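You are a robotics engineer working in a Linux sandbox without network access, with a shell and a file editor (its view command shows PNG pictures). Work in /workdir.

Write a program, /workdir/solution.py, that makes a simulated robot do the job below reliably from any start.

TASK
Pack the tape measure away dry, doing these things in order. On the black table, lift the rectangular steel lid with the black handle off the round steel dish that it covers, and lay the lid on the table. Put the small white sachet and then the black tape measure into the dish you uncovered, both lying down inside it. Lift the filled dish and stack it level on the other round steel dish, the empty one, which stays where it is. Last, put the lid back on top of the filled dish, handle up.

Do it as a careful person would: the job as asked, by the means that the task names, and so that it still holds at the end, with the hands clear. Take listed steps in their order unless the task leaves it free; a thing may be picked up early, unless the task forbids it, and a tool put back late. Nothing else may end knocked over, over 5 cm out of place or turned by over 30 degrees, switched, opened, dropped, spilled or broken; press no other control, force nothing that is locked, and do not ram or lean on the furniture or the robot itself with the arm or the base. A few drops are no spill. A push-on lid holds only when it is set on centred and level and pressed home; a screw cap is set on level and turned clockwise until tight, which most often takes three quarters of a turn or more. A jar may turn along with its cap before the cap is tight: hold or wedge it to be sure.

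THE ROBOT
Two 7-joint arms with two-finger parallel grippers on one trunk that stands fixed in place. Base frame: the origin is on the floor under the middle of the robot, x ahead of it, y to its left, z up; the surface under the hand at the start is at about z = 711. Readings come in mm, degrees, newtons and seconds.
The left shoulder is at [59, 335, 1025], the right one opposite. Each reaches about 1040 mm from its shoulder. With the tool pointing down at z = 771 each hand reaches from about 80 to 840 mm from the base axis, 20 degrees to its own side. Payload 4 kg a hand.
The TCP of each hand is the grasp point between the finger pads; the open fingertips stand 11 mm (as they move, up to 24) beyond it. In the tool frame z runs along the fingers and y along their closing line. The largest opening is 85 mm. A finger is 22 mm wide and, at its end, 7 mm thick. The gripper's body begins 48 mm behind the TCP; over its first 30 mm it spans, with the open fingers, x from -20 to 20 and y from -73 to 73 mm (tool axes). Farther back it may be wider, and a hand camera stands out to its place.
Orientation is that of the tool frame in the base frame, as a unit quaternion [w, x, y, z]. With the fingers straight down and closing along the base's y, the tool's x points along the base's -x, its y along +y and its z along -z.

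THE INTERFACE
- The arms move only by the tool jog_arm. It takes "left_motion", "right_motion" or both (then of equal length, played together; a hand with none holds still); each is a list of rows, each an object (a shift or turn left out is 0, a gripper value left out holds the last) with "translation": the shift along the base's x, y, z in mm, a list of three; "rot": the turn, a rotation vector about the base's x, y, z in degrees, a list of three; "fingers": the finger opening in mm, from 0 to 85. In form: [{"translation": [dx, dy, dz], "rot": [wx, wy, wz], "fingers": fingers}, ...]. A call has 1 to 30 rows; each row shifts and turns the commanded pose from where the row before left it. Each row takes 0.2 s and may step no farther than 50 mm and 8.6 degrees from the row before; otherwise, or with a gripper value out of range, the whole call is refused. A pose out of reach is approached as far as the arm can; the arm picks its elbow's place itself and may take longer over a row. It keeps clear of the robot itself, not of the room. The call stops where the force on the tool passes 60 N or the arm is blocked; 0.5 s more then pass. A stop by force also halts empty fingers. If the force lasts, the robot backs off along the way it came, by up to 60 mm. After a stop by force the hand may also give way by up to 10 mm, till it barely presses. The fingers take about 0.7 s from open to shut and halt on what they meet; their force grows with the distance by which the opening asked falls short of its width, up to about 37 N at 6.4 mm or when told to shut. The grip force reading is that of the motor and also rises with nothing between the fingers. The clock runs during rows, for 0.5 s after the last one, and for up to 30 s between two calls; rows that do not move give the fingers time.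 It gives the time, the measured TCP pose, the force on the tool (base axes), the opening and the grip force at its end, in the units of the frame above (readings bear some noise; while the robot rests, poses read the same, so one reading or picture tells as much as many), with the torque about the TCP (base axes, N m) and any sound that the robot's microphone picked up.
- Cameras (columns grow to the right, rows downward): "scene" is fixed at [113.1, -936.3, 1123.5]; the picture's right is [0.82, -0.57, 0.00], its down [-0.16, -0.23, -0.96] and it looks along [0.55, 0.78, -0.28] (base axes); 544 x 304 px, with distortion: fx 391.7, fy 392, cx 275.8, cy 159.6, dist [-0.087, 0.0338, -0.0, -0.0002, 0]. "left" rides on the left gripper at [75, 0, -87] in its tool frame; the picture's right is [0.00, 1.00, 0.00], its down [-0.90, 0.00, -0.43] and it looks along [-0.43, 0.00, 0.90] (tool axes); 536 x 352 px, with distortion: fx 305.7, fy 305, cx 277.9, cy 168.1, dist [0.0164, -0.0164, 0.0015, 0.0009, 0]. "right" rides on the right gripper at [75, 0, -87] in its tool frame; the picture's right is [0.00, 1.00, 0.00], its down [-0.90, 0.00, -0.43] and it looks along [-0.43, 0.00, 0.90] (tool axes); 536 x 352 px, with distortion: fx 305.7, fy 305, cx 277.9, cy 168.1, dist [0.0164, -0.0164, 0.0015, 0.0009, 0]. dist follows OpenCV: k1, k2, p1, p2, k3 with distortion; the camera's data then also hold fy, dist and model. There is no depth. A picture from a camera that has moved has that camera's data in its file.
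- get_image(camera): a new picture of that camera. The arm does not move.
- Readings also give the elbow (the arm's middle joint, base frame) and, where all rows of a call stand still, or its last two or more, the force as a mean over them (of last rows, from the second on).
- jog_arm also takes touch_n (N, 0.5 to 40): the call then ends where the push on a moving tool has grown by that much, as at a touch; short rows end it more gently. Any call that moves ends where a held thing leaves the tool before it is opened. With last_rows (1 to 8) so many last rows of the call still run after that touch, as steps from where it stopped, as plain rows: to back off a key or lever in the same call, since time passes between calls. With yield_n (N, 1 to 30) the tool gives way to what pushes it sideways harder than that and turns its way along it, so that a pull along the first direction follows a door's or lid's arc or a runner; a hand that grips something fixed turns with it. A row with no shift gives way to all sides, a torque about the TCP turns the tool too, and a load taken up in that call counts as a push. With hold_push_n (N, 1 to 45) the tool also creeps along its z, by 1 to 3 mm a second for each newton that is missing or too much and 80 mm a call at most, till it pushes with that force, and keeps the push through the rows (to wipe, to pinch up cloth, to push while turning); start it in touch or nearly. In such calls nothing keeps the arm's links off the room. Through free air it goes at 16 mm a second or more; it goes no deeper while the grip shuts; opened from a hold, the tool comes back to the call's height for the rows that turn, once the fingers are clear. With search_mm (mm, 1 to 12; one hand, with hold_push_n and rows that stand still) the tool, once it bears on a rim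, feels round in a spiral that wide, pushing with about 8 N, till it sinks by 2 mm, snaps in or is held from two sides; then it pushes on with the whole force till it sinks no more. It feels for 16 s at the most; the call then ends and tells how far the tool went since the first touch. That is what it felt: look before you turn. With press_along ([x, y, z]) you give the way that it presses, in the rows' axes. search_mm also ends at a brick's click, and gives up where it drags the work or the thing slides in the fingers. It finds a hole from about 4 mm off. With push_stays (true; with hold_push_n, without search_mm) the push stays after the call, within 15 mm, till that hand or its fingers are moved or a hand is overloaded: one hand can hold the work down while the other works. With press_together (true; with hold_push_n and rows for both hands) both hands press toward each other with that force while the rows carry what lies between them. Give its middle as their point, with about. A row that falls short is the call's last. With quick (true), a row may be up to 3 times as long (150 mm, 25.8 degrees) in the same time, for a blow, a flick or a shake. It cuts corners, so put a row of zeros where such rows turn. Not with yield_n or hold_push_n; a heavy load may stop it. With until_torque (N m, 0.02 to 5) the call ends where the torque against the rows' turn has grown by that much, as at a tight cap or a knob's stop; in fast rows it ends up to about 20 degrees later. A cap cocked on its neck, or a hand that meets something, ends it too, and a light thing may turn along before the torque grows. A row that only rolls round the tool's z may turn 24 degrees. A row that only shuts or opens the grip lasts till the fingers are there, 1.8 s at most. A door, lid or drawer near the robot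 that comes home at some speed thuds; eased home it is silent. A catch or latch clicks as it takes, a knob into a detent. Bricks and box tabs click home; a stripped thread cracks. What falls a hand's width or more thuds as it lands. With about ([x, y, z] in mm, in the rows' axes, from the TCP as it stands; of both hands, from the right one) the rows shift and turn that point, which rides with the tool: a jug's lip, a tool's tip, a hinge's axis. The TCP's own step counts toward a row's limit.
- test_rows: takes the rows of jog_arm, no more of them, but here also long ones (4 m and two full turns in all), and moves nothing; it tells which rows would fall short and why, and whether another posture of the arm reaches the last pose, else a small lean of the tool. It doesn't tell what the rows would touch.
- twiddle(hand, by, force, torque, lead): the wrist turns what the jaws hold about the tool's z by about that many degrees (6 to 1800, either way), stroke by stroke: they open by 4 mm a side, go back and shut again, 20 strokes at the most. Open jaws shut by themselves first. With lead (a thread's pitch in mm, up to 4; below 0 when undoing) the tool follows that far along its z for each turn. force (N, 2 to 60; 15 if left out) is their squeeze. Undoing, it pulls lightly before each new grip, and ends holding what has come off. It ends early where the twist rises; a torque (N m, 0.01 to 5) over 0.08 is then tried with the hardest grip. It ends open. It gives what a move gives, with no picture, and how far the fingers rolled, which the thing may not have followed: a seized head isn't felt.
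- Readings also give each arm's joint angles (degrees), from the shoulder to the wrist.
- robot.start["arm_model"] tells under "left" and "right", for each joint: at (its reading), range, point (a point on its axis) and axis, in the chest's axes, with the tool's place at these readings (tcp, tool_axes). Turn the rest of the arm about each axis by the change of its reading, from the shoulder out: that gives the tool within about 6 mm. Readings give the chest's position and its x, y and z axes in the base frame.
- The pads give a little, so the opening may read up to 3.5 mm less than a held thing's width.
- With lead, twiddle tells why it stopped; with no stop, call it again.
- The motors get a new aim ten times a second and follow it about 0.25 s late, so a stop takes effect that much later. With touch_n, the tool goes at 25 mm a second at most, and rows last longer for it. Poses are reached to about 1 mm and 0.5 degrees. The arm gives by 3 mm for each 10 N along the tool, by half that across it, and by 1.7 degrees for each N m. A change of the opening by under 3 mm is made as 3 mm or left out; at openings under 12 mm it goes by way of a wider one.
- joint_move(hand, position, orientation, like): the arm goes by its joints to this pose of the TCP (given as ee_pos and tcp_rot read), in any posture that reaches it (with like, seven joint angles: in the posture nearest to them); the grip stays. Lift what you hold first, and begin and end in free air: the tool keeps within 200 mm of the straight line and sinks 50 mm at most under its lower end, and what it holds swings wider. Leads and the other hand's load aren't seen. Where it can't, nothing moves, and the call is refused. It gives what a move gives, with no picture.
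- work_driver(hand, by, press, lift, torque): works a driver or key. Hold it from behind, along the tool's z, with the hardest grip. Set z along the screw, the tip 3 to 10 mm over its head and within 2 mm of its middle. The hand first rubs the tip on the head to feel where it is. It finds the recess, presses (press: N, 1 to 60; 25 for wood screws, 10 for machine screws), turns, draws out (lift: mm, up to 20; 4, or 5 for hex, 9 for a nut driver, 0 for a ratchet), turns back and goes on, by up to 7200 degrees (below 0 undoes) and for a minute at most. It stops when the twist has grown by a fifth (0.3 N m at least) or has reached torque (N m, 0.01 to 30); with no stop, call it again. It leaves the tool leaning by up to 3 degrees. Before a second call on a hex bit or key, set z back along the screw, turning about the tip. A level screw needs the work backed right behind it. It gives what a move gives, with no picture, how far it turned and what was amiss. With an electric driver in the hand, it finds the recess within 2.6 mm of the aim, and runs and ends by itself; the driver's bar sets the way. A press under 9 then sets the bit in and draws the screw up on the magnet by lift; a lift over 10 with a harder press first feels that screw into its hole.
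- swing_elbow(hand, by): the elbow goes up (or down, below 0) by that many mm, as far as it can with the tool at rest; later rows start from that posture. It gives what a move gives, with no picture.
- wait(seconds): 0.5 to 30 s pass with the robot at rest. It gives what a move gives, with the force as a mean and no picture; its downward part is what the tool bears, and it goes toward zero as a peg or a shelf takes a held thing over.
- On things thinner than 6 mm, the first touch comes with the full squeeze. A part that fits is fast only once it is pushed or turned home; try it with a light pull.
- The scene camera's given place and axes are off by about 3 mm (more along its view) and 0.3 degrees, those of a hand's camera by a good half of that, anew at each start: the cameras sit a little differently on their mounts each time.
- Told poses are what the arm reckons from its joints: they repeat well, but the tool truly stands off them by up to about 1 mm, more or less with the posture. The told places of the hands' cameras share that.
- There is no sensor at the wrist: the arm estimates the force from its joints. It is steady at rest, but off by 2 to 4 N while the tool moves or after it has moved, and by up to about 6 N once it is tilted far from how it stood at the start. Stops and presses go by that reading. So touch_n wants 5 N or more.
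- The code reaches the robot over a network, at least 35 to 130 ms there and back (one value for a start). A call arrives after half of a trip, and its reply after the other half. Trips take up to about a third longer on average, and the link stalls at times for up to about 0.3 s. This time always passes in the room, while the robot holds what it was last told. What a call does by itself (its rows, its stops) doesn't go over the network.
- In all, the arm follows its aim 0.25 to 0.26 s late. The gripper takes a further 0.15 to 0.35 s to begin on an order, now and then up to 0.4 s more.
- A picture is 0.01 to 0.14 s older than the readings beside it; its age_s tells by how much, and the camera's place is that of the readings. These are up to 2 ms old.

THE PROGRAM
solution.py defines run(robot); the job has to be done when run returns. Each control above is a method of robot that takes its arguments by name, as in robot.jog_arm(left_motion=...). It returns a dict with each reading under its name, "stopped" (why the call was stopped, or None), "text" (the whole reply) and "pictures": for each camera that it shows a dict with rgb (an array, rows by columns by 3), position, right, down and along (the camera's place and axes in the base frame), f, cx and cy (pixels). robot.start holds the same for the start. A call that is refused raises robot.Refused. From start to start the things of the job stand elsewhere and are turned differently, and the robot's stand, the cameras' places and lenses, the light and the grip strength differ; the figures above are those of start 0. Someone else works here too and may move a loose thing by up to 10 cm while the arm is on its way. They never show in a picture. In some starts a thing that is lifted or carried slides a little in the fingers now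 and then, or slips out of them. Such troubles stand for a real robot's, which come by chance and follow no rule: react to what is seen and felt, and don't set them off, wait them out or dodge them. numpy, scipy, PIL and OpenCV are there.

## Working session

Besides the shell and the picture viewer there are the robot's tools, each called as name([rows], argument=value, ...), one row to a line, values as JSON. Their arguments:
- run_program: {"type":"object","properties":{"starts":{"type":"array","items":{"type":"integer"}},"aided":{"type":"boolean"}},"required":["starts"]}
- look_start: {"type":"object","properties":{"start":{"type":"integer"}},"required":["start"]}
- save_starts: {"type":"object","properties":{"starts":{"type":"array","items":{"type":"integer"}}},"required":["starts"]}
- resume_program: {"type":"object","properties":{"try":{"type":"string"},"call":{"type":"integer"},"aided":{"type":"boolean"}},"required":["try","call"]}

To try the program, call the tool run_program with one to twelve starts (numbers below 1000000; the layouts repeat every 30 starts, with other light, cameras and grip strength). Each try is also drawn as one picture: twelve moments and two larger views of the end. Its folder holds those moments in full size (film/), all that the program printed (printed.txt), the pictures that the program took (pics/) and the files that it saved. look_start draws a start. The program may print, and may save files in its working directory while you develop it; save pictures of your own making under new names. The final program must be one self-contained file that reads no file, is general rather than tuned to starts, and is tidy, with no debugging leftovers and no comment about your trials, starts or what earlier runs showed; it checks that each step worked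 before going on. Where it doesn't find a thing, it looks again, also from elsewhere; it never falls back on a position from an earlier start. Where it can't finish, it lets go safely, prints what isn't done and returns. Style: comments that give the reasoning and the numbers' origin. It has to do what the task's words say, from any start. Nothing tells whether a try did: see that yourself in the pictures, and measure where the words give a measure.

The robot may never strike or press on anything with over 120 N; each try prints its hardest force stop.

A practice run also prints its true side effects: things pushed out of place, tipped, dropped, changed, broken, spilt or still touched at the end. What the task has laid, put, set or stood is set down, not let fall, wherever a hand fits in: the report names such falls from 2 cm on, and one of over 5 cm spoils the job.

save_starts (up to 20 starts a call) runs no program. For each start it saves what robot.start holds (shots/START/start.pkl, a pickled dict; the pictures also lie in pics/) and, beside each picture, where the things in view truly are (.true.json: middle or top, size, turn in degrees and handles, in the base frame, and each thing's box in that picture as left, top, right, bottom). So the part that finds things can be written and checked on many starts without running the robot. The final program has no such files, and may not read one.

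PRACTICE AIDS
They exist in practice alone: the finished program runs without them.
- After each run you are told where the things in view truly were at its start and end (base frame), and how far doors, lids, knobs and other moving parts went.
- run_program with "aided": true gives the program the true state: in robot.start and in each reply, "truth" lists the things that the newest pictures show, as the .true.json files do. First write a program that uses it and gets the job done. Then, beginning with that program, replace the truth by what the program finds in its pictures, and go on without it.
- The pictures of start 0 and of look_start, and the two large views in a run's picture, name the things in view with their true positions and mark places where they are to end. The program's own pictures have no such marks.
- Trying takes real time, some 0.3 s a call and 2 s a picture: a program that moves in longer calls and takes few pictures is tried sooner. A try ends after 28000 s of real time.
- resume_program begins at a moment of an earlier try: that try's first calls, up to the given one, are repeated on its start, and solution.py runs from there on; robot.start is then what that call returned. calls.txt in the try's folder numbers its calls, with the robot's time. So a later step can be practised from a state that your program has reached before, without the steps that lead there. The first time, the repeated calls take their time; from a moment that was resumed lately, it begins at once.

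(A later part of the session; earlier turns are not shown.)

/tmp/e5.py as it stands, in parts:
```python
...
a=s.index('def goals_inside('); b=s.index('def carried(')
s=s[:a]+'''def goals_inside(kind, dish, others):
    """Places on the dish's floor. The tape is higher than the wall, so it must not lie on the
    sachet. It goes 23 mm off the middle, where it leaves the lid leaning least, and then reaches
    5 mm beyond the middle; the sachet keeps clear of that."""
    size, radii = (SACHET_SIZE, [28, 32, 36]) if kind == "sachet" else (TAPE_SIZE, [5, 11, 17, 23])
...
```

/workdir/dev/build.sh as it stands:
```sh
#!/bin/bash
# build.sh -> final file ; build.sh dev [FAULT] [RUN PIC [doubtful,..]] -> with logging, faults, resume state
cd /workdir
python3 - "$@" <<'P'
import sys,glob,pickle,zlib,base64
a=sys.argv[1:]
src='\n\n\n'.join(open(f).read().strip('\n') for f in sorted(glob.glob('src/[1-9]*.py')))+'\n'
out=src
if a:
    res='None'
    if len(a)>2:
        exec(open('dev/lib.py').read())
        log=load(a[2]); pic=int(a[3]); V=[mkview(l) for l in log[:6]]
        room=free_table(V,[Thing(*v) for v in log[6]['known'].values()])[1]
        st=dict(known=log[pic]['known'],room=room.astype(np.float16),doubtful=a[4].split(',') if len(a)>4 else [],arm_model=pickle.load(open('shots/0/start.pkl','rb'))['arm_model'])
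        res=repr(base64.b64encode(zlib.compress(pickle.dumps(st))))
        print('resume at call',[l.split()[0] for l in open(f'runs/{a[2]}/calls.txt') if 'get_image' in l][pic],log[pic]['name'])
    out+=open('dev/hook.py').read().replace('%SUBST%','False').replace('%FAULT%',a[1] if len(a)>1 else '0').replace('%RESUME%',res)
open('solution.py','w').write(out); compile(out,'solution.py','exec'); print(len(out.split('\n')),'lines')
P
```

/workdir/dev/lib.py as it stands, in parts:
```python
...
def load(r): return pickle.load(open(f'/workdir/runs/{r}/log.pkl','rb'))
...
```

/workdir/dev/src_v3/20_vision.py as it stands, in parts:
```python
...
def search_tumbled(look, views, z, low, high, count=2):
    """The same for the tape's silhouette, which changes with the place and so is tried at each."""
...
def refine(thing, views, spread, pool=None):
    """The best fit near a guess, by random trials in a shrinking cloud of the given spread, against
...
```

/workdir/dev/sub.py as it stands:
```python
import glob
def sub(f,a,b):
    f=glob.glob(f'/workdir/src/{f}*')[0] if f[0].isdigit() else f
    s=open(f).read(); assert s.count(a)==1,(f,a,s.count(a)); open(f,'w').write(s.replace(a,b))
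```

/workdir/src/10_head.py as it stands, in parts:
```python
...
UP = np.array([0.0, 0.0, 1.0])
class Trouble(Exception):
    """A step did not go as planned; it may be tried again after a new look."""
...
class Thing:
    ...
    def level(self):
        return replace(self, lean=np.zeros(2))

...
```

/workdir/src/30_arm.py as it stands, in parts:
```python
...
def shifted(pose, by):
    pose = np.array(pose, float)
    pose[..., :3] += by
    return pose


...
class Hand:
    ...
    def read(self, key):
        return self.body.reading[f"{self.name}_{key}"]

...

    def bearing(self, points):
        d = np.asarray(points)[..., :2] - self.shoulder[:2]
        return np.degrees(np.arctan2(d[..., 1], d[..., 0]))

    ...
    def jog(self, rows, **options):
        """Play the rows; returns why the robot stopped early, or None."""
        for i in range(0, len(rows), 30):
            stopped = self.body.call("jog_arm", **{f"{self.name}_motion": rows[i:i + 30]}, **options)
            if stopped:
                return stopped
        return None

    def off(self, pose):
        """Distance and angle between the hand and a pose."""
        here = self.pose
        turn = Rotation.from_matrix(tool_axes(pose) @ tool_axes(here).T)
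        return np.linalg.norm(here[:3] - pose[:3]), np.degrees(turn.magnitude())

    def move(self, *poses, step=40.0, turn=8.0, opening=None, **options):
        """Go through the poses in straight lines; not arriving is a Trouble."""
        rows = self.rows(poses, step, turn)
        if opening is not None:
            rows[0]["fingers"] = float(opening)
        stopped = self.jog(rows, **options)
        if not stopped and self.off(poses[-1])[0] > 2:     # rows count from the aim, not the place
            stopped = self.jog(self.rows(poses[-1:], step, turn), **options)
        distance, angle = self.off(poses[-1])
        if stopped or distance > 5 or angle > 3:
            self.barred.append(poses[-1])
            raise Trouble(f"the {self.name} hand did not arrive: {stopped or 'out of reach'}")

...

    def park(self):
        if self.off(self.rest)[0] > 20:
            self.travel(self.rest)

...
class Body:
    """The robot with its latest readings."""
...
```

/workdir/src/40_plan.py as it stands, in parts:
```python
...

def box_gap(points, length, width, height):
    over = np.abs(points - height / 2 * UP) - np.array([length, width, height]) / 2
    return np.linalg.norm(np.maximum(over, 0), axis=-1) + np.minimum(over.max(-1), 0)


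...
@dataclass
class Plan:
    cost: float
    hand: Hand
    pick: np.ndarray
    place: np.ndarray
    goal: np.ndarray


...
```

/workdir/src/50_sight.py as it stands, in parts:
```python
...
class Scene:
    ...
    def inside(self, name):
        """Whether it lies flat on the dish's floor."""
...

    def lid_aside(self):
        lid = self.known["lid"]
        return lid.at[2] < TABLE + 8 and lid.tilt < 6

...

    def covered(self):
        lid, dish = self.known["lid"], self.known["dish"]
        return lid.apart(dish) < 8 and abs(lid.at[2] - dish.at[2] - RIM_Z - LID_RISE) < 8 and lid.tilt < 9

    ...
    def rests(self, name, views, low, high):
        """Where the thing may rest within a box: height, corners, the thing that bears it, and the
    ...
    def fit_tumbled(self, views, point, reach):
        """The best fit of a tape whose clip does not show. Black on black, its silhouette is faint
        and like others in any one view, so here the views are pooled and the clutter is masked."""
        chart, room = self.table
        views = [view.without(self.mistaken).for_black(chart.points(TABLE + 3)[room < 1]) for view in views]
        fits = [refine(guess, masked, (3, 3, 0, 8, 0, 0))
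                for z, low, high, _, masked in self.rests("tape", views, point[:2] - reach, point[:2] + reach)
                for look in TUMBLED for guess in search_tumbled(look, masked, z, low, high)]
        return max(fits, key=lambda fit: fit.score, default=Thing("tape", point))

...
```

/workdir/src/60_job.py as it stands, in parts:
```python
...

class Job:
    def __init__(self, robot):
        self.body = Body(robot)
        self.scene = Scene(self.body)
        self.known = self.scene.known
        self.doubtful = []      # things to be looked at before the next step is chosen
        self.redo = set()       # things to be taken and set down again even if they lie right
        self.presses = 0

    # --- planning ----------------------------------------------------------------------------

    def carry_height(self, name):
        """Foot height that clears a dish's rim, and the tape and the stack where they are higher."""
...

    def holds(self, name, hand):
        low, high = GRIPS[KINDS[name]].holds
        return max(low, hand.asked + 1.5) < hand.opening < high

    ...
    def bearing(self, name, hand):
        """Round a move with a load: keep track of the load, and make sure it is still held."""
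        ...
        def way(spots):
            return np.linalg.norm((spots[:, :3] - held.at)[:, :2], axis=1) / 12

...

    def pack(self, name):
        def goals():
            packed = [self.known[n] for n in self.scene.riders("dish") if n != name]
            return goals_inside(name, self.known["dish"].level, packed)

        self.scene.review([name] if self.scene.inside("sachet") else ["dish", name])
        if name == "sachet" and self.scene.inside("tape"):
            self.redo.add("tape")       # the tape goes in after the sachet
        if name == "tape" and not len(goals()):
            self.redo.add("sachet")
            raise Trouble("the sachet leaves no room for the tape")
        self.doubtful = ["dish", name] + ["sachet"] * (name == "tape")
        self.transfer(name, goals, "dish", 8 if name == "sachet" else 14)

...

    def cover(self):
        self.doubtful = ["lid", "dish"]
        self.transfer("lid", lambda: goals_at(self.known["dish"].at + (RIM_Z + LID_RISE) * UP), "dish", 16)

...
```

```bash
cd /workdir && cat dev/hook.py
```

```text
# ======================= DEV HOOK =======================
import pickle, sys, time, traceback
np.set_printoptions(suppress=True, precision=1, linewidth=200)
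_K={'parts bath lid':'lid','steel parts dish':'dish','desiccant sachet':'sachet','tape measure':'tape'}
_H={'lid':19,'dish':21,'sachet':2,'tape':16.5}
LOG=[]; TXT=[]; SUBST=%SUBST%; _S=[]
def say(*a): TXT.append(' '.join(str(x) for x in a))
def _truth(tr):
    return [replace(Thing(_K[t['name']],np.array(t['centre'])-_H[_K[t['name']]]*UP,t['yaw']),score=t['tilt']) for t in (tr or []) if t['name'] in _K]
def _stack():
    f=sys._getframe(2); n=[]
    while f:
        c=f.f_code.co_name
        if c not in ('work','look_at','<lambda>') and c[0]!='_' and isinstance(f.f_locals.get('self'),(Job,Scene)): n.append(c+(':'+f.f_locals['name'] if isinstance(f.f_locals.get('name'),str) and c in('transfer','seek') else ''))
        f=f.f_back
    return '/'.join(n[::-1])
_si=Scene.__init__
def _i(self,*a): _si(self,*a); _S.append(self)
Scene.__init__=_i
def _view(hand):
    r=hand.body.robot.get_image(camera=hand.name); pic=r['pictures'][hand.name]
    v=View(pic,hand.pose[:3],tool_axes(hand.pose),hand.opening); v.index=len(LOG); v.truth=_truth(r.get('truth'))
    LOG.append(dict(name=_stack(),cam=pic,truth=r.get('truth'),pose=hand.pose,w=hand.opening,hand=hand.name,known={k:(t.kind,t.at.copy(),t.yaw,t.lean.copy(),t.score,t.look) for k,t in _S[0].known.items()},t=hand.body.reading['time']))
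    say(f"#{v.index} t{hand.body.reading['time']:.0f} {LOG[-1]['name']} {hand.name[0]} {hand.pose.round()} w{hand.opening:.1f}")
    return v
Hand.view=_view
def _cmp(thing,views):
    T=[t for v in views for t in v.truth if t.kind==thing.kind]
    if not T: return None,''
    c=thing.to_base(_H[thing.kind]*UP)-_H[thing.kind]*UP
    t=min(T,key=lambda t:np.linalg.norm(t.at-c))
    dy=wrap(thing.yaw-t.yaw,SHAPES[t.kind].period)
    return t,f" err{c-t.at} dyaw{dy:.0f} ttilt{t.score}"+(' BAD' if np.linalg.norm(c-t.at)>8 or abs(dy)>10 or abs(t.score-thing.tilt)>6 else '')
_loc=Scene.locate
def _locate(self,name,views,*a,**k):
    last=self.known.get(name); t0=time.process_time()
    ok=_loc(self,name,views,*a,**k)
    th=self.known.get(name); txt=''
    if th is not None:
        t,txt=_cmp(th,views)
        txt=f"{th.at} y{th.yaw:.0f} lean{th.lean} s{th.score:.2f}"+txt+(f" moved{th.apart(last):.0f}" if last else '')
    say(f"   loc {name} {[v.index for v in views] if len(views)>1 else ''} {'ok' if ok else 'NOTFOUND'} {txt} {time.process_time()-t0:.1f}s")
    return ok
Scene.locate=_locate
_ft=Scene.fit_tumbled
def _ftt(self,views,*a):
    f=_ft(self,views,*a); say(f"   tumbled {f.look} {f.at} y{f.yaw:.0f} s{f.score:.2f}{_cmp(f,views)[1].replace('BAD','')}"); return f
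Scene.fit_tumbled=_ftt
_fn=Job.fit_near
def _fit(self,name,view,*a):
    f=_fn(self,name,view,*a); self._fits=getattr(self,'_fits',[])[-1:]+[f]
    if sys._getframe(1).f_code.co_name=='pick': say(f"   near {name} s{f.score:.2f}{_cmp(self.known[name],[view])[1]}")
    return f
Job.fit_near=_fit
_hs=Job.has_slid
def _has_slid(self,name,hand,view):
    r=_hs(self,name,hand,view); th=self.known[name]
    say(f"   held {'SLID' if r else ''} tilt{th.tilt:.0f} "+(' '.join(f"s{f.score:.2f}/t{f.tilt:.0f}" for f in self._fits) if name!='sachet' else '')+f"{_cmp(th,[view])[1]} g{hand.read('grasp_force'):.0f}")
    return r
Job.has_slid=_has_slid
_feel=Hand.feel
def _f(self,pose,*a,**k):
    r=_feel(self,pose,*a,**k); say(f"   feel{a} -> {r if r is None else round(r,1)} at {self.pose[:3]} F{np.array(self.read('force'))} w{self.opening:.1f}"); return r
Hand.feel=_f
_call=Body.call
def _c(self,control,**k):
    r=_call(self,control,**k)
    if r and ('touch_n' not in k or 'as much as was asked' not in r): say('   STOP',control,r)
    for line in self.reading['text'].split('\n'):
        if 'sound' in line.lower() or 'heard' in line.lower(): say('   SOUND',line[:150])
    return r
Body.call=_c
_pt=plan_transfer; _last=[None]
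def plan_transfer(hands,thing,goals,*a,**k):
    t0=time.process_time(); p=_pt(hands,thing,goals,*a,**k)
    s=f"   plan {thing.kind} "+(f"{p.hand.name[0]} c{p.cost:.1f} pick{p.pick.round()} place{p.place.round()} goal{p.goal.round()}" if p else f'NONE goals={len(goals)}')
    if s!=_last[0]: say(s+f" {time.process_time()-t0:.1f}s")
    _last[0]=s
    return p
_ti=Trouble.__init__
def _t(self,*a): _ti(self,*a); say('   TROUBLE',*a)
Trouble.__init__=_t
_grip=Hand.grip
def _g(self,o): _grip(self,o); say(f"   grip {o:.0f} -> {self.opening:.1f} g{self.read('grasp_force'):.0f}") if o<40 and sys._getframe(1).f_code.co_name=='pick' else None
Hand.grip=_g
FAULT=%FAULT%; RESUME=%RESUME%; _F={}
_mv=Hand.move
def _m(self,*poses,**k):
    f=sys._getframe(1)
    if f.f_code.co_name=='carry':
        key=_stack().split('/')[0]+':'+f.f_locals['name']; L=f.f_locals
        if key in _F and np.hypot(*L['way'][:2])>15 and (L['leg']+1)/L['legs']>=_F[key]:
            share=_F.pop(key); share=max(0.05,1-(np.random.uniform(55,100)-20)/np.hypot(*L['way'][:2])) if share==0.99 else share; say('   FAULT',key,round(share,2))
            _mv(self,L['start']+L['way']*share,**k)
            self.jog([{'fingers':min(self.opening+14,85.)}]); self.jog([{'fingers':float(self.asked)}])
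            raise Trouble('injected')
    return _mv(self,*poses,**k)
Hand.move=_m
class _Resumed:
    def __init__(self,robot,st):
        self.r=robot; self.start=dict(robot.wait(seconds=0.5)); self.start['arm_model']=st['arm_model']
    def __getattr__(self,n): return getattr(self.r,n)
if RESUME:
    import base64, zlib
    _st=pickle.loads(zlib.decompress(base64.b64decode(RESUME))); _ji=Job.__init__
    def _j(self,robot):
        _ji(self,_Resumed(robot,_st)); self.known.update({k:Thing(*v) for k,v in _st['known'].items()})
        self.scene.table=(Chart(*WORK_AREA,2.0),_st['room'].astype(np.float32)); self.doubtful=list(_st['doubtful'])
    Job.__init__=_j
_run=run
def run(robot):
    if FAULT:
        rng=np.random.default_rng(int(time.time()*1000)%100000)
        keys=FAULT if isinstance(FAULT,list) else rng.choice(['uncover:lid','pack:tape','pack:tape','stack:dish','stack:dish','cover:lid','pack:sachet'],FAULT,replace=False)
        for k in keys: _F[str(k).split('@')[0]]=float(k.split('@')[1]) if '@' in k else rng.uniform(0.05,1)
        print('faults',{k:round(v,2) for k,v in _F.items()})
    try: _run(robot)
    except Exception: say(traceback.format_exc()); print(traceback.format_exc()[-600:])
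    finally:
        pickle.dump(LOG,open('log.pkl','wb')); open('log.txt','w').write('\n'.join(TXT)+'\n')
        print('bad',sum('BAD' in l and 'NOTF' not in l for l in TXT),'notfound',sum('NOTF' in l for l in TXT),'slid',sum('SLID' in l for l in TXT),'pics',len(LOG))
```

```bash
cd /workdir && ls runs/024_start174; grep -n "" runs/024_start174/calls.txt | awk -F'[ :]+' '{print}' | sed -n 1,3p | cut -c1-300; grep -n " 26[5-9]\.\| 27[0-9]\." runs/024_start174/calls.txt | cut -c1-400
```

```text
calls.txt
film
film.png
log.pkl
log.txt
pics
printed.txt
solution.py
1:1 3.8 s joint_move
2:2 4.7 s jog_arm
3:3 13.9 s joint_move
168:168 266.0 s jog_arm
169:169 269.2 s jog_arm
170:170 269.2 s get_image
171:171 270.6 s jog_arm
172:172 271.7 s jog_arm
173:173 272.5 s jog_arm
174:174 277.3 s jog_arm
175:175 278.6 s jog_arm
176:176 279.9 s jog_arm
```

```bash
cd /workdir && cat > solution.py <<'E'
import numpy as np
def run(robot):
    s=robot.start
    print({k:v for k,v in s.items() if k.startswith('right') or k in('stopped',)})
    rows=[{"translation":[0,0,20.0],"rot":[0,0,0]}]*3
    print(robot.test_rows(right_motion=rows)["text"])
    r=robot.jog_arm(right_motion=rows)
    print(r["text"])
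E
```

```text
(no output)
```

resume_program(try="024_start174", call=171, aided=true)

```text
start 174: the program ran to its end; ended at 272 s after 2 calls; force stops 0; side effects: dish is still touched; picture: runs/025_start174/film.png
truly, at the start (base frame, mm): parts bath lid middle [814.0, 36.0, 772.0], turned -90.0 degrees; black card table top [734.0, 166.0, 711.0], turned -90.0 degrees; desiccant sachet middle [561.0, 60.0, 713.0], turned -15.0 degrees; steel parts dish middle [814.0, 36.0, 732.0], turned -90.0 degrees; tape measure middle [910.0, 176.0, 728.0], turned -79.0 degrees; steel parts dish middle [448.0, -119.0, 732.0], turned 66.0 degrees; loom connector middle [522.0, 420.0, 802.0], turned to -1.1 degrees (shut -15.0, open 60.0); loom tail middle [477.0, 473.0, 800.0], turned to 0.0 degrees (shut -50.0, open 50.0); caliper slider middle [447.0, 247.0, 719.0], slid to 55.0 (shut 0.0, open 150.0); phone power key middle [674.0, 224.0, 717.0], slid to -0.0 (shut 0.0, open 1.0); phone volume key middle [701.0, 266.0, 717.0], slid to -0.0 (shut 0.0, open 1.0); dial caliper middle [429.0, 255.0, 714.0], turned -170.0 degrees; mobile phone middle [719.0, 221.0, 716.0], turned -123.0 degrees; sway bar middle [582.0, 590.0, 757.0], turned -81.0 degrees; long bush bracket middle [368.0, 415.0, 768.0], turned to -0.0 degrees (shut 0.0, open 60.0); red test probe middle [600.0, -397.0, 722.0], turned 90.0 degrees
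truly, at the end (base frame, mm): parts bath lid middle [648.0, -126.0, 730.0], turned -90.0 degrees; black card table top [734.0, 166.0, 711.0], turned -90.0 degrees; desiccant sachet middle [783.0, 23.0, 784.0], turned -83.0 degrees; steel parts dish middle [817.0, 25.0, 788.0], turned -96.0 degrees; tape measure middle [837.0, 5.0, 796.0], turned -70.0 degrees; steel parts dish middle [448.0, -119.0, 732.0], turned 66.0 degrees; tape hook middle [820.0, -17.0, 794.0], slid to -0.0 (shut 0.0, open 210.0); tape lock slide middle [810.0, -1.0, 795.0], slid to 0.0 (shut 0.0, open 6.0); loom tail middle [477.0, 473.0, 800.0], turned to 0.0 degrees (shut -50.0, open 50.0); loom connector middle [522.0, 420.0, 802.0], turned to -1.1 degrees (shut -15.0, open 60.0); long bush bracket middle [368.0, 415.0, 768.0], turned to -0.0 degrees (shut 0.0, open 60.0); mobile phone middle [719.0, 221.0, 716.0], turned -123.0 degrees; phone power key middle [674.0, 224.0, 717.0], slid to -0.0 (shut 0.0, open 1.0); combination square middle [1019.0, 140.0, 717.0], turned -104.0 degrees; caliper slider middle [447.0, 247.0, 719.0], slid to 55.0 (shut 0.0, open 150.0); phone volume key middle [701.0, 266.0, 717.0], slid to -0.0 (shut 0.0, open 1.0)
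truly, parts that move: loom connector turns from -15 (shut) to 60 (open) degrees: -1.1 at the start, -1.1 to -1.1 on the way, -1.1 at the end; loom tail turns from -50 (shut) to 50 (open) degrees: 0 at the start, 0 to 0 on the way, 0 at the end; caliper slider slides from 0 (shut) to 150 (open) mm: 55 at the start, 55 to 55 on the way, 55 at the end; phone power key slides from 0 (shut) to 1 (open) mm: -0 at the start, -0 to -0 on the way, -0 at the end; phone volume key slides from 0 (shut) to 1 (open) mm: -0 at the start, -0 to -0 on the way, -0 at the end; long bush bracket turns from 0 (shut) to 60 (open) degrees: -0 at the start, -0 to -0 on the way, -0 at the end; tape lock slide slides from 0 (shut) to 6 (open) mm: 0 at the start, 0 to 0 on the way, 0 at the end; tape hook slides from 0 (shut) to 210 (open) mm: -0 at the start, -0 to -0 on the way, -0 at the end
{'stopped': None, 'right_ee_pos': [791.4, -40.7, 750.6], 'right_tcp_rot': [-0.186, 0.967, -0.168, 0.032], 'right_force': [-1.2, 0.5, -1.1], 'right_mean force': [-1.17, 0.01, -1.01], 'right_ft_torque': [0.15, 0.11, 0.07], 'right_width': 3.6, 'right_grasp_force': 33.9, 'right_joint angles': [14.6, 77.7, 0.4, 26.4, -20.3, 64.7, -27.3], 'right_elbow': [459.0, -231.0, 1113.9], "right joints allow a turn about the tool's z of": [150.0, -210.0]}
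every row is in reach
time: 271.8
left_ee_pos: [419.5, 400.1, 1009.5]
left_tcp_rot: [0.002, 0.82, -0.573, 0.003]
left_force: [-0.6, -0.3, -1.5]
left_ft_torque: [0.05, -0.29, 0.23]
left_width: 85.1
left_grasp_force: 0.1
left_joint angles: [-12.7, 10.3, -1.3, 102.1, -0.2, 67.5, 81.4]
left_elbow: [132.1, 351.9, 1439.0]
right_ee_pos: [789.6, -42.2, 806.6]
right_tcp_rot: [-0.186, 0.967, -0.17, 0.029]
right_force: [-0.8, -1.4, -6.0]
right_ft_torque: [0.04, 0.23, 0.2]
right_width: 3.6
right_grasp_force: 33.6
right_joint angles: [14.6, 73.9, 0.7, 24.6, -19.8, 70.3, -29.5]
right_elbow: [453.0, -233.0, 1141.0]
right joints allow a turn about the tool's z of: [150.0, -210.0]
chest position: [0.1, -0.1, 1024.8]
chest axes: [[1.0, 0.0, -0.0002], [0.0, 1.0, 0.0], [0.0002, 0.0, 1.0]]
```

```bash
cd /workdir && dev/build.sh >/dev/null && cat >> solution.py <<'E'

def run(robot):
    np.set_printoptions(suppress=True, precision=1)
    st=dict(robot.start)
    import pickle
    class R:
        start=st; Refused=robot.Refused
        def __getattr__(s,n): return getattr(robot,n)
    st['arm_model']=ARM
    b=Body(R()); h=b.hands[1]
    print(h.pose, h.read('force'))
    goal=shifted(h.pose,60*UP)
    for i in range(4):
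        rows=h.rows([goal],22.,6.); h.jog(rows); print(np.sum([r['translation'] for r in rows],0), h.pose, h.off(goal), h.read('force'), h.opening)
E
python3 - <<'E'
import pickle,numpy as np
m=pickle.load(open('/workdir/shots/0/start.pkl','rb'))['arm_model']
def conv(x):
    if isinstance(x,dict): return {k:conv(v) for k,v in x.items()}
    return np.asarray(x).tolist()
open('/workdir/solution.py','a').write('\nARM='+repr(conv(m))+'\n')
E
```

```text
(no output)
```

resume_program(try="024_start174", call=171, aided=true)

```text
start 174: the program ran to its end; ended at 275 s after 4 calls; force stops 0; side effects: dish is still touched; picture: runs/026_start174/film.png
truly, at the start (base frame, mm): parts bath lid middle [814.0, 36.0, 772.0], turned -90.0 degrees; black card table top [734.0, 166.0, 711.0], turned -90.0 degrees; desiccant sachet middle [561.0, 60.0, 713.0], turned -15.0 degrees; steel parts dish middle [814.0, 36.0, 732.0], turned -90.0 degrees; tape measure middle [910.0, 176.0, 728.0], turned -79.0 degrees; steel parts dish middle [448.0, -119.0, 732.0], turned 66.0 degrees; loom connector middle [522.0, 420.0, 802.0], turned to -1.1 degrees (shut -15.0, open 60.0); loom tail middle [477.0, 473.0, 800.0], turned to 0.0 degrees (shut -50.0, open 50.0); caliper slider middle [447.0, 247.0, 719.0], slid to 55.0 (shut 0.0, open 150.0); phone power key middle [674.0, 224.0, 717.0], slid to -0.0 (shut 0.0, open 1.0); phone volume key middle [701.0, 266.0, 717.0], slid to -0.0 (shut 0.0, open 1.0); dial caliper middle [429.0, 255.0, 714.0], turned -170.0 degrees; mobile phone middle [719.0, 221.0, 716.0], turned -123.0 degrees; sway bar middle [582.0, 590.0, 757.0], turned -81.0 degrees; long bush bracket middle [368.0, 415.0, 768.0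], turned to -0.0 degrees (shut 0.0, open 60.0); red test probe middle [600.0, -397.0, 722.0], turned 90.0 degrees
truly, at the end (base frame, mm): parts bath lid middle [648.0, -126.0, 730.0], turned -90.0 degrees; black card table top [734.0, 166.0, 711.0], turned -90.0 degrees; desiccant sachet middle [786.0, 25.0, 789.0], turned -83.0 degrees; steel parts dish middle [820.0, 26.0, 793.0], turned -96.0 degrees; tape measure middle [840.0, 6.0, 802.0], turned -70.0 degrees; steel parts dish middle [448.0, -119.0, 732.0], turned 66.0 degrees; tape hook middle [822.0, -16.0, 800.0], slid to -0.0 (shut 0.0, open 210.0); tape lock slide middle [813.0, 0.0, 800.0], slid to 0.0 (shut 0.0, open 6.0); loom tail middle [477.0, 473.0, 800.0], turned to 0.0 degrees (shut -50.0, open 50.0); loom connector middle [522.0, 420.0, 802.0], turned to -1.1 degrees (shut -15.0, open 60.0); long bush bracket middle [368.0, 415.0, 768.0], turned to -0.0 degrees (shut 0.0, open 60.0); mobile phone middle [719.0, 221.0, 716.0], turned -123.0 degrees; combination square middle [1019.0, 140.0, 717.0], turned -104.0 degrees; caliper slider middle [447.0, 247.0, 719.0], slid to 55.0 (shut 0.0, open 150.0); dial caliper middle [429.0, 255.0, 714.0], turned -170.0 degrees; sway bar middle [582.0, 590.0, 757.0], turned -81.0 degrees
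truly, parts that move: loom connector turns from -15 (shut) to 60 (open) degrees: -1.1 at the start, -1.1 to -1.1 on the way, -1.1 at the end; loom tail turns from -50 (shut) to 50 (open) degrees: 0 at the start, 0 to 0 on the way, 0 at the end; caliper slider slides from 0 (shut) to 150 (open) mm: 55 at the start, 55 to 55 on the way, 55 at the end; phone power key slides from 0 (shut) to 1 (open) mm: -0 at the start, -0 to -0 on the way, -0 at the end; phone volume key slides from 0 (shut) to 1 (open) mm: -0 at the start, -0 to -0 on the way, -0 at the end; long bush bracket turns from 0 (shut) to 60 (open) degrees: -0 at the start, -0 to -0 on the way, -0 at the end; tape hook slides from 0 (shut) to 210 (open) mm: -0 at the start, -0 to -0 on the way, -0 at the end; tape lock slide slides from 0 (shut) to 6 (open) mm: 0 at the start, 0 to 0 on the way, 0 at the end
[791.4 -40.7 750.6 -19.7  -0.   21.8] [-1.2, 0.5, -1.1]
[ 0.  0. 60.] [789.6 -42.7 805.4 -19.8  -0.5  21.4] (np.float64(5.854912467321805), np.float64(0.5653554491576357)) [0.0, 0.5, -5.4] 3.6
[1.8 2.  5.2] [793.6 -39.7 816.3 -19.4   0.5  22.4] (np.float64(6.191122676865596), np.float64(0.9297987425521045)) [-0.8, -1.6, -4.8] 3.6
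[-2.2 -1.  -5.7] [790.8 -40.6 810.  -19.9  -0.1  21.9] (np.float64(0.8544003745317852), np.float64(0.24914949627843383)) [-0.3, 0.0, -5.9] 3.6
[ 0.6 -0.1  0.6] [791.9 -41.  810.7 -19.9  -0.1  21.9] (np.float64(0.591607978309964), np.float64(0.2491494962784478)) [-0.5, 0.0, -5.7] 3.6
```

```bash
cd /workdir && cp -r src dev/src_v4 && python3 - <<'E'
exec(open('dev/sub.py').read())
sub('30','''    def move(self, *poses, step=40.0, turn=8.0, opening=None, **options):
        """Go through the poses in straight lines; not arriving is a Trouble."""
        rows = self.rows(poses, step, turn)
        if opening is not None:
            rows[0]["fingers"] = float(opening)
        stopped = self.jog(rows, **options)
        if not stopped and self.off(poses[-1])[0] > 2:     # rows count from the aim, not the place
            stopped = self.jog(self.rows(poses[-1:], step, turn), **options)
''','''    def move(self, *poses, step=40.0, turn=8.0, opening=None):
        """Go through the poses in straight lines; not arriving is a Trouble."""
        rows = self.rows(poses, step, turn)
        if opening is not None:
            rows[0]["fingers"] = float(opening)
        stopped = self.jog(rows)
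        if not stopped and self.off(poses[-1])[0] > 2:      # a stretched arm takes longer to settle
            stopped = self.jog([{"translation": [0, 0, 0]}])
        if not stopped and self.off(poses[-1])[0] > 2:      # rows count from the aim, not the place
            stopped = self.jog(self.rows(poses[-1:], step, turn))
''')
E
grep -n "\.move(" src/*.py | grep -v "def move"; tail -1 solution.py > /tmp/arm.txt; dev/build.sh && cat >> solution.py <<'E'

def run(robot):
    np.set_printoptions(suppress=True, precision=1)
    st=dict(robot.start)
    class R:
        start=st; Refused=robot.Refused
        def __getattr__(s,n): return getattr(robot,n)
    st['arm_model']=ARM
    b=Body(R()); h=b.hands[1]
    goal=shifted(h.pose,60*UP)
    j=h.jog
    def jj(rows,**k):
        r=j(rows,**k); print(len(rows),r,h.pose,h.off(goal)); return r
    h.jog=jj
    h.move(goal,step=22.,turn=6.)
E
cat /tmp/arm.txt >> solution.py
```

```text
src/30_arm.py:168:            self.move(pose)
src/30_arm.py:222:            self.move(*way[:1])
src/30_arm.py:223:            self.move(*way[1:], opening=opening)
src/30_arm.py:230:        self.move(*way[1:], opening=opening)
src/60_job.py:68:        hand.move(backed(pose, 50), step=15.0)
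src/60_job.py:136:                hand.move(start + way * (leg + 1) / legs, step=22.0, turn=6.0)
src/60_job.py:188:                hand.move(shifted(hand.pose, (height - held.at[2]) * UP),
src/60_job.py:264:            hand.move(shifted(pick, lift), end, step=22.0, turn=6.0)
src/60_job.py:290:        hand.move(backed(pose, 25), step=15.0)
src/60_job.py:292:        hand.move(backed(pose, APPROACH), step=15.0)
1677 lines
```

resume_program(try="024_start174", call=171, aided=true)

```text
start 174: the program ran to its end; ended at 273 s after 2 calls; force stops 0; side effects: dish is still touched; picture: runs/027_start174/film.png
truly, at the start (base frame, mm): parts bath lid middle [814.0, 36.0, 772.0], turned -90.0 degrees; black card table top [734.0, 166.0, 711.0], turned -90.0 degrees; desiccant sachet middle [561.0, 60.0, 713.0], turned -15.0 degrees; steel parts dish middle [814.0, 36.0, 732.0], turned -90.0 degrees; tape measure middle [910.0, 176.0, 728.0], turned -79.0 degrees; steel parts dish middle [448.0, -119.0, 732.0], turned 66.0 degrees; loom connector middle [522.0, 420.0, 802.0], turned to -1.1 degrees (shut -15.0, open 60.0); loom tail middle [477.0, 473.0, 800.0], turned to 0.0 degrees (shut -50.0, open 50.0); caliper slider middle [447.0, 247.0, 719.0], slid to 55.0 (shut 0.0, open 150.0); phone power key middle [674.0, 224.0, 717.0], slid to -0.0 (shut 0.0, open 1.0); phone volume key middle [701.0, 266.0, 717.0], slid to -0.0 (shut 0.0, open 1.0); dial caliper middle [429.0, 255.0, 714.0], turned -170.0 degrees; mobile phone middle [719.0, 221.0, 716.0], turned -123.0 degrees; sway bar middle [582.0, 590.0, 757.0], turned -81.0 degrees; long bush bracket middle [368.0, 415.0, 768.0], turned to -0.0 degrees (shut 0.0, open 60.0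); red test probe middle [600.0, -397.0, 722.0], turned 90.0 degrees
truly, at the end (base frame, mm): parts bath lid middle [648.0, -126.0, 730.0], turned -90.0 degrees; black card table top [734.0, 166.0, 711.0], turned -90.0 degrees; desiccant sachet middle [785.0, 23.0, 790.0], turned -83.0 degrees; steel parts dish middle [820.0, 25.0, 794.0], turned -96.0 degrees; tape measure middle [840.0, 5.0, 803.0], turned -70.0 degrees; steel parts dish middle [448.0, -119.0, 732.0], turned 66.0 degrees; tape hook middle [822.0, -17.0, 800.0], slid to -0.0 (shut 0.0, open 210.0); tape lock slide middle [812.0, -1.0, 801.0], slid to 0.0 (shut 0.0, open 6.0); loom tail middle [477.0, 473.0, 800.0], turned to 0.0 degrees (shut -50.0, open 50.0); loom connector middle [522.0, 420.0, 802.0], turned to -1.1 degrees (shut -15.0, open 60.0); long bush bracket middle [368.0, 415.0, 768.0], turned to -0.0 degrees (shut 0.0, open 60.0); mobile phone middle [719.0, 221.0, 716.0], turned -123.0 degrees; combination square middle [1019.0, 140.0, 717.0], turned -104.0 degrees; caliper slider middle [447.0, 247.0, 719.0], slid to 55.0 (shut 0.0, open 150.0); dial caliper middle [429.0, 255.0, 714.0], turned -170.0 degrees; sway bar middle [582.0, 590.0, 757.0], turned -81.0 degrees
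truly, parts that move: loom connector turns from -15 (shut) to 60 (open) degrees: -1.1 at the start, -1.1 to -1.1 on the way, -1.1 at the end; loom tail turns from -50 (shut) to 50 (open) degrees: 0 at the start, 0 to 0 on the way, 0 at the end; caliper slider slides from 0 (shut) to 150 (open) mm: 55 at the start, 55 to 55 on the way, 55 at the end; phone power key slides from 0 (shut) to 1 (open) mm: -0 at the start, -0 to -0 on the way, -0 at the end; phone volume key slides from 0 (shut) to 1 (open) mm: -0 at the start, -0 to -0 on the way, -0 at the end; long bush bracket turns from 0 (shut) to 60 (open) degrees: -0 at the start, -0 to -0 on the way, -0 at the end; tape hook slides from 0 (shut) to 210 (open) mm: -0 at the start, -0 to -0 on the way, -0 at the end; tape lock slide slides from 0 (shut) to 6 (open) mm: 0 at the start, 0 to 0 on the way, 0 at the end
3 None [789.6 -42.7 805.4 -19.8  -0.5  21.4] (np.float64(5.854912467321805), np.float64(0.5653554491576357))
1 None [791.6 -42.1 810.8 -19.9  -0.1  22. ] (np.float64(1.4282856857085653), np.float64(0.3137286565685818))
```

```bash
cd /workdir && python3 - <<'E'
exec(open('dev/sub.py').read())
sub('30','self.move(*way[:1])','self.move(way[0])')
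E
dev/build.sh; awk 'length>105{print FILENAME": "FNR": "length}' solution.py | wc -l;  awk 'length>108{print FNR": "length": "$0}' solution.py; python3 -m pyflakes solution.py 2>&1 | head; python3 - <<'E'
import ast,re,collections
src=open('/workdir/solution.py').read()
t=ast.parse(src)
names=collections.Counter(re.findall(r'[A-Za-z_]\w*',src))
for n in ast.walk(t):
    if isinstance(n,(ast.FunctionDef,ast.ClassDef)) and names[n.name]<2: print('unused',n.name)
    if isinstance(n,ast.Name) and isinstance(n.ctx,ast.Store) and names[n.id]<2: print('unused var',n.id)
    if isinstance(n,ast.alias) and names[n.asname or n.name]<2: print('unused import',n.name)
    if isinstance(n,ast.Attribute) and isinstance(n.ctx,ast.Store) and names[n.attr]<2: print('unused attr',n.attr)
# unused locals/args
for f in ast.walk(t):
    if isinstance(f,ast.FunctionDef):
        loads={n.id for n in ast.walk(f) if isinstance(n,ast.Name) and isinstance(n.ctx,ast.Load)}
        st={n.id for n in ast.walk(f) if isinstance(n,ast.Name) and isinstance(n.ctx,ast.Store)}|{a.arg for a in f.args.args}
        u=st-loads-{'_','self'}
        if u: print(f.name,u)
print([f.name for f in ast.walk(t) if isinstance(f,(ast.FunctionDef,ast.ClassDef)) and not ast.get_docstring(f)])
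E
grep -n -i "start\b\|trial\|tries\|run \|debug\|truth" solution.py
```

```text
1677 lines
8
1214: 110:                 for z, low, high, _, masked in self.rests("tape", views, point[:2] - reach, point[:2] + reach)
python3.13: No module named pyflakes
['wrap', 'heading_vector', 'arc', 'rounded_box', 'shifted', 'box_gap', 'Plan', 'Job', 'run', 'shape', 'axes', 'tilt', 'level', 'to_base', 'to_local', 'apart', '__init__', 'points', 'cells', '__init__', 'read', 'opening', 'bearing', 'grip', 'view', 'park', '__init__', 'other', '__init__', 'others', 'standing', 'lid_aside', 'covered', '__init__', 'table_goals', 'holds', 'pack', 'cover', 'grip_cost', 'way', 'place_cost', 'goals']
246:    """A raster over the table: columns run along x, rows along y."""
277:def arc(radius, start=0.0, end=360.0, centre=(0.0, 0.0)):
278:    return centre + radius * heading_vector(np.linspace(start, end, 73))[:, :2]
436:    """The best fit near a guess, by random trials in a shrinking cloud of the given spread, against
544:        start = body.robot.start
545:        model = start["arm_model"][name]
547:        self.shoulder = np.array([*joints[0, :2], joints[1, 2]]) + start["chest position"]
616:    def path_strain(self, start, ends):
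619:        return self.strain(start + share * (np.atleast_2d(ends) - start)).max(0)
746:        self.robot, self.reading = robot, robot.start
1055:    lid covers at the start, the spare is the other one."""
1177:        best, tries = level, [(level, view, (3,) * 6, level.score + (0.1 if name == "tape" else 0.03))]
1180:            tries += [(fit, view, (8, 8, 10, 8, 12, 12), needed) for fit, view in fits[:4]]
1181:        for guess, view, spread, needed in tries:
1463:        start = hand.pose
1464:        way = pose - start
1469:                hand.move(start + way * (leg + 1) / legs, step=22.0, turn=6.0)
```

```bash
cd /workdir && python3 - <<'E'
exec(open('dev/sub.py').read())
sub('50','''        fits = [refine(guess, masked, (3, 3, 0, 8, 0, 0))
                for z, low, high, _, masked in self.rests("tape", views, point[:2] - reach, point[:2] + reach)
                for look in TUMBLED for guess in search_tumbled(look, masked, z, low, high)]
''','''        rests = self.rests("tape", views, point[:2] - reach, point[:2] + reach)
        fits = [refine(guess, masked, (3, 3, 0, 8, 0, 0)) for z, low, high, _, masked in rests
                for look in TUMBLED for guess in search_tumbled(look, masked, z, low, high)]
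''')
sub('50','''    def lid_aside(self):
''','''    def lid_aside(self):
        """Whether the lid lies flat on the table."""
''')
sub('50','''    def covered(self):
''','''    def covered(self):
        """Whether the lid is on the dish, centred and leaning no more than the tape makes it."""
''')
sub('40','''class Plan:
''','''class Plan:
    """One way to move a thing: the hand, its poses to grip and to let go, and the goal reached."""
''')
sub('40','''def box_gap(points, length, width, height):
''','''def box_gap(points, length, width, height):
    """Distance from points to a box that stands on the origin; below 0 inside it."""
''')
sub('30','''    def bearing(self, points):
''','''    def bearing(self, points):
        """The direction from the shoulder to each point, seen from above."""
''')
sub('30','''    def park(self):
''','''    def park(self):
        """Out to its own side, clear of the things and of the other arm."""
''')
sub('60','''class Job:
''','''class Job:
    """Chooses each next step from where the things are seen to be, so that the same rules serve
    for the plain course and for making good a slip or a moved thing."""

''')
sub('60','''    def holds(self, name, hand):
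''','''    def holds(self, name, hand):
        """Whether the fingers halted short of the opening asked, at a width that the thing has."""
''')
sub('60','''    def pack(self, name):
''','''    def pack(self, name):
        """The sachet or the tape goes onto the dish's floor. One that touches down more than
        8 or 14 mm early is on the wall or the rim, not inside."""
''')
sub('60','''    def cover(self):
''','''    def cover(self):
        """The lid goes back by its handle, centred on the filled dish."""
''')
sub('60','''def run(robot):
''','''def run(robot):
    """Do the job, draw both hands clear, and tell what is left undone."""
''')
sub('20','by random trials in a shrinking cloud','by random draws from a shrinking cloud')
sub('50','''        best, tries = level, [(level, view, (3,) * 6, level.score + (0.1 if name == "tape" else 0.03))]
''','''        best, seeds = level, [(level, view, (3,) * 6, level.score + (0.1 if name == "tape" else 0.03))]
''')
sub('50','tries += [(fit','seeds += [(fit')
sub('50','needed in tries:','needed in seeds:')
E
dev/build.sh; awk 'length>105{print FNR": "length": "$0}' solution.py; tail -15 solution.py; grep -c "DEV" solution.py
```

```text
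1691 lines
157: 106:     return np.dstack([gx, gy, cv2.GaussianBlur(np.dstack([gx * gx - gy * gy, 2 * gx * gy]), (0, 0), 1.0)])
343: 108: SHAPES.update({look: Shape(case_corners(roll), 360, 20, 0.8, 0.65, 0.44) for look, roll in TUMBLED.items()})
391: 106:     spots = spots[sum(sample(view.clear, view.project(spots[None] + 25 * UP))[0] for view in views) > 1.5]
901: 106:     total = np.array([cost + sum(hand.strain(hand.unwound(poses)) for poses in stages) for hand in hands])
1110: 106:         return lid.apart(dish) < 8 and abs(lid.at[2] - dish.at[2] - RIM_Z - LID_RISE) < 8 and lid.tilt < 9
1218: 108:         views = [view.without(self.mistaken).for_black(chart.points(TABLE + 3)[room < 1]) for view in views]
1642: 107:         self.transfer("lid", lambda: goals_at(self.known["dish"].at + (RIM_Z + LID_RISE) * UP), "dish", 16)
                print(f"Trouble: {trouble}.")
                troubles.append(str(trouble))
                if troubles.count(str(trouble)) == 6:
                    return


def run(robot):
    """Do the job, draw both hands clear, and tell what is left undone."""
    job = Job(robot)
    job.work()
    for hand in job.body.hands:
        with suppress(Trouble):
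            hand.park()
    undone = [words for _, words in job.open_steps()] + [f"checking the {name}" for name in job.doubtful]
    print(f"Not done: {'; '.join(undone)}." if undone else "The tape measure is packed away.")
0
```

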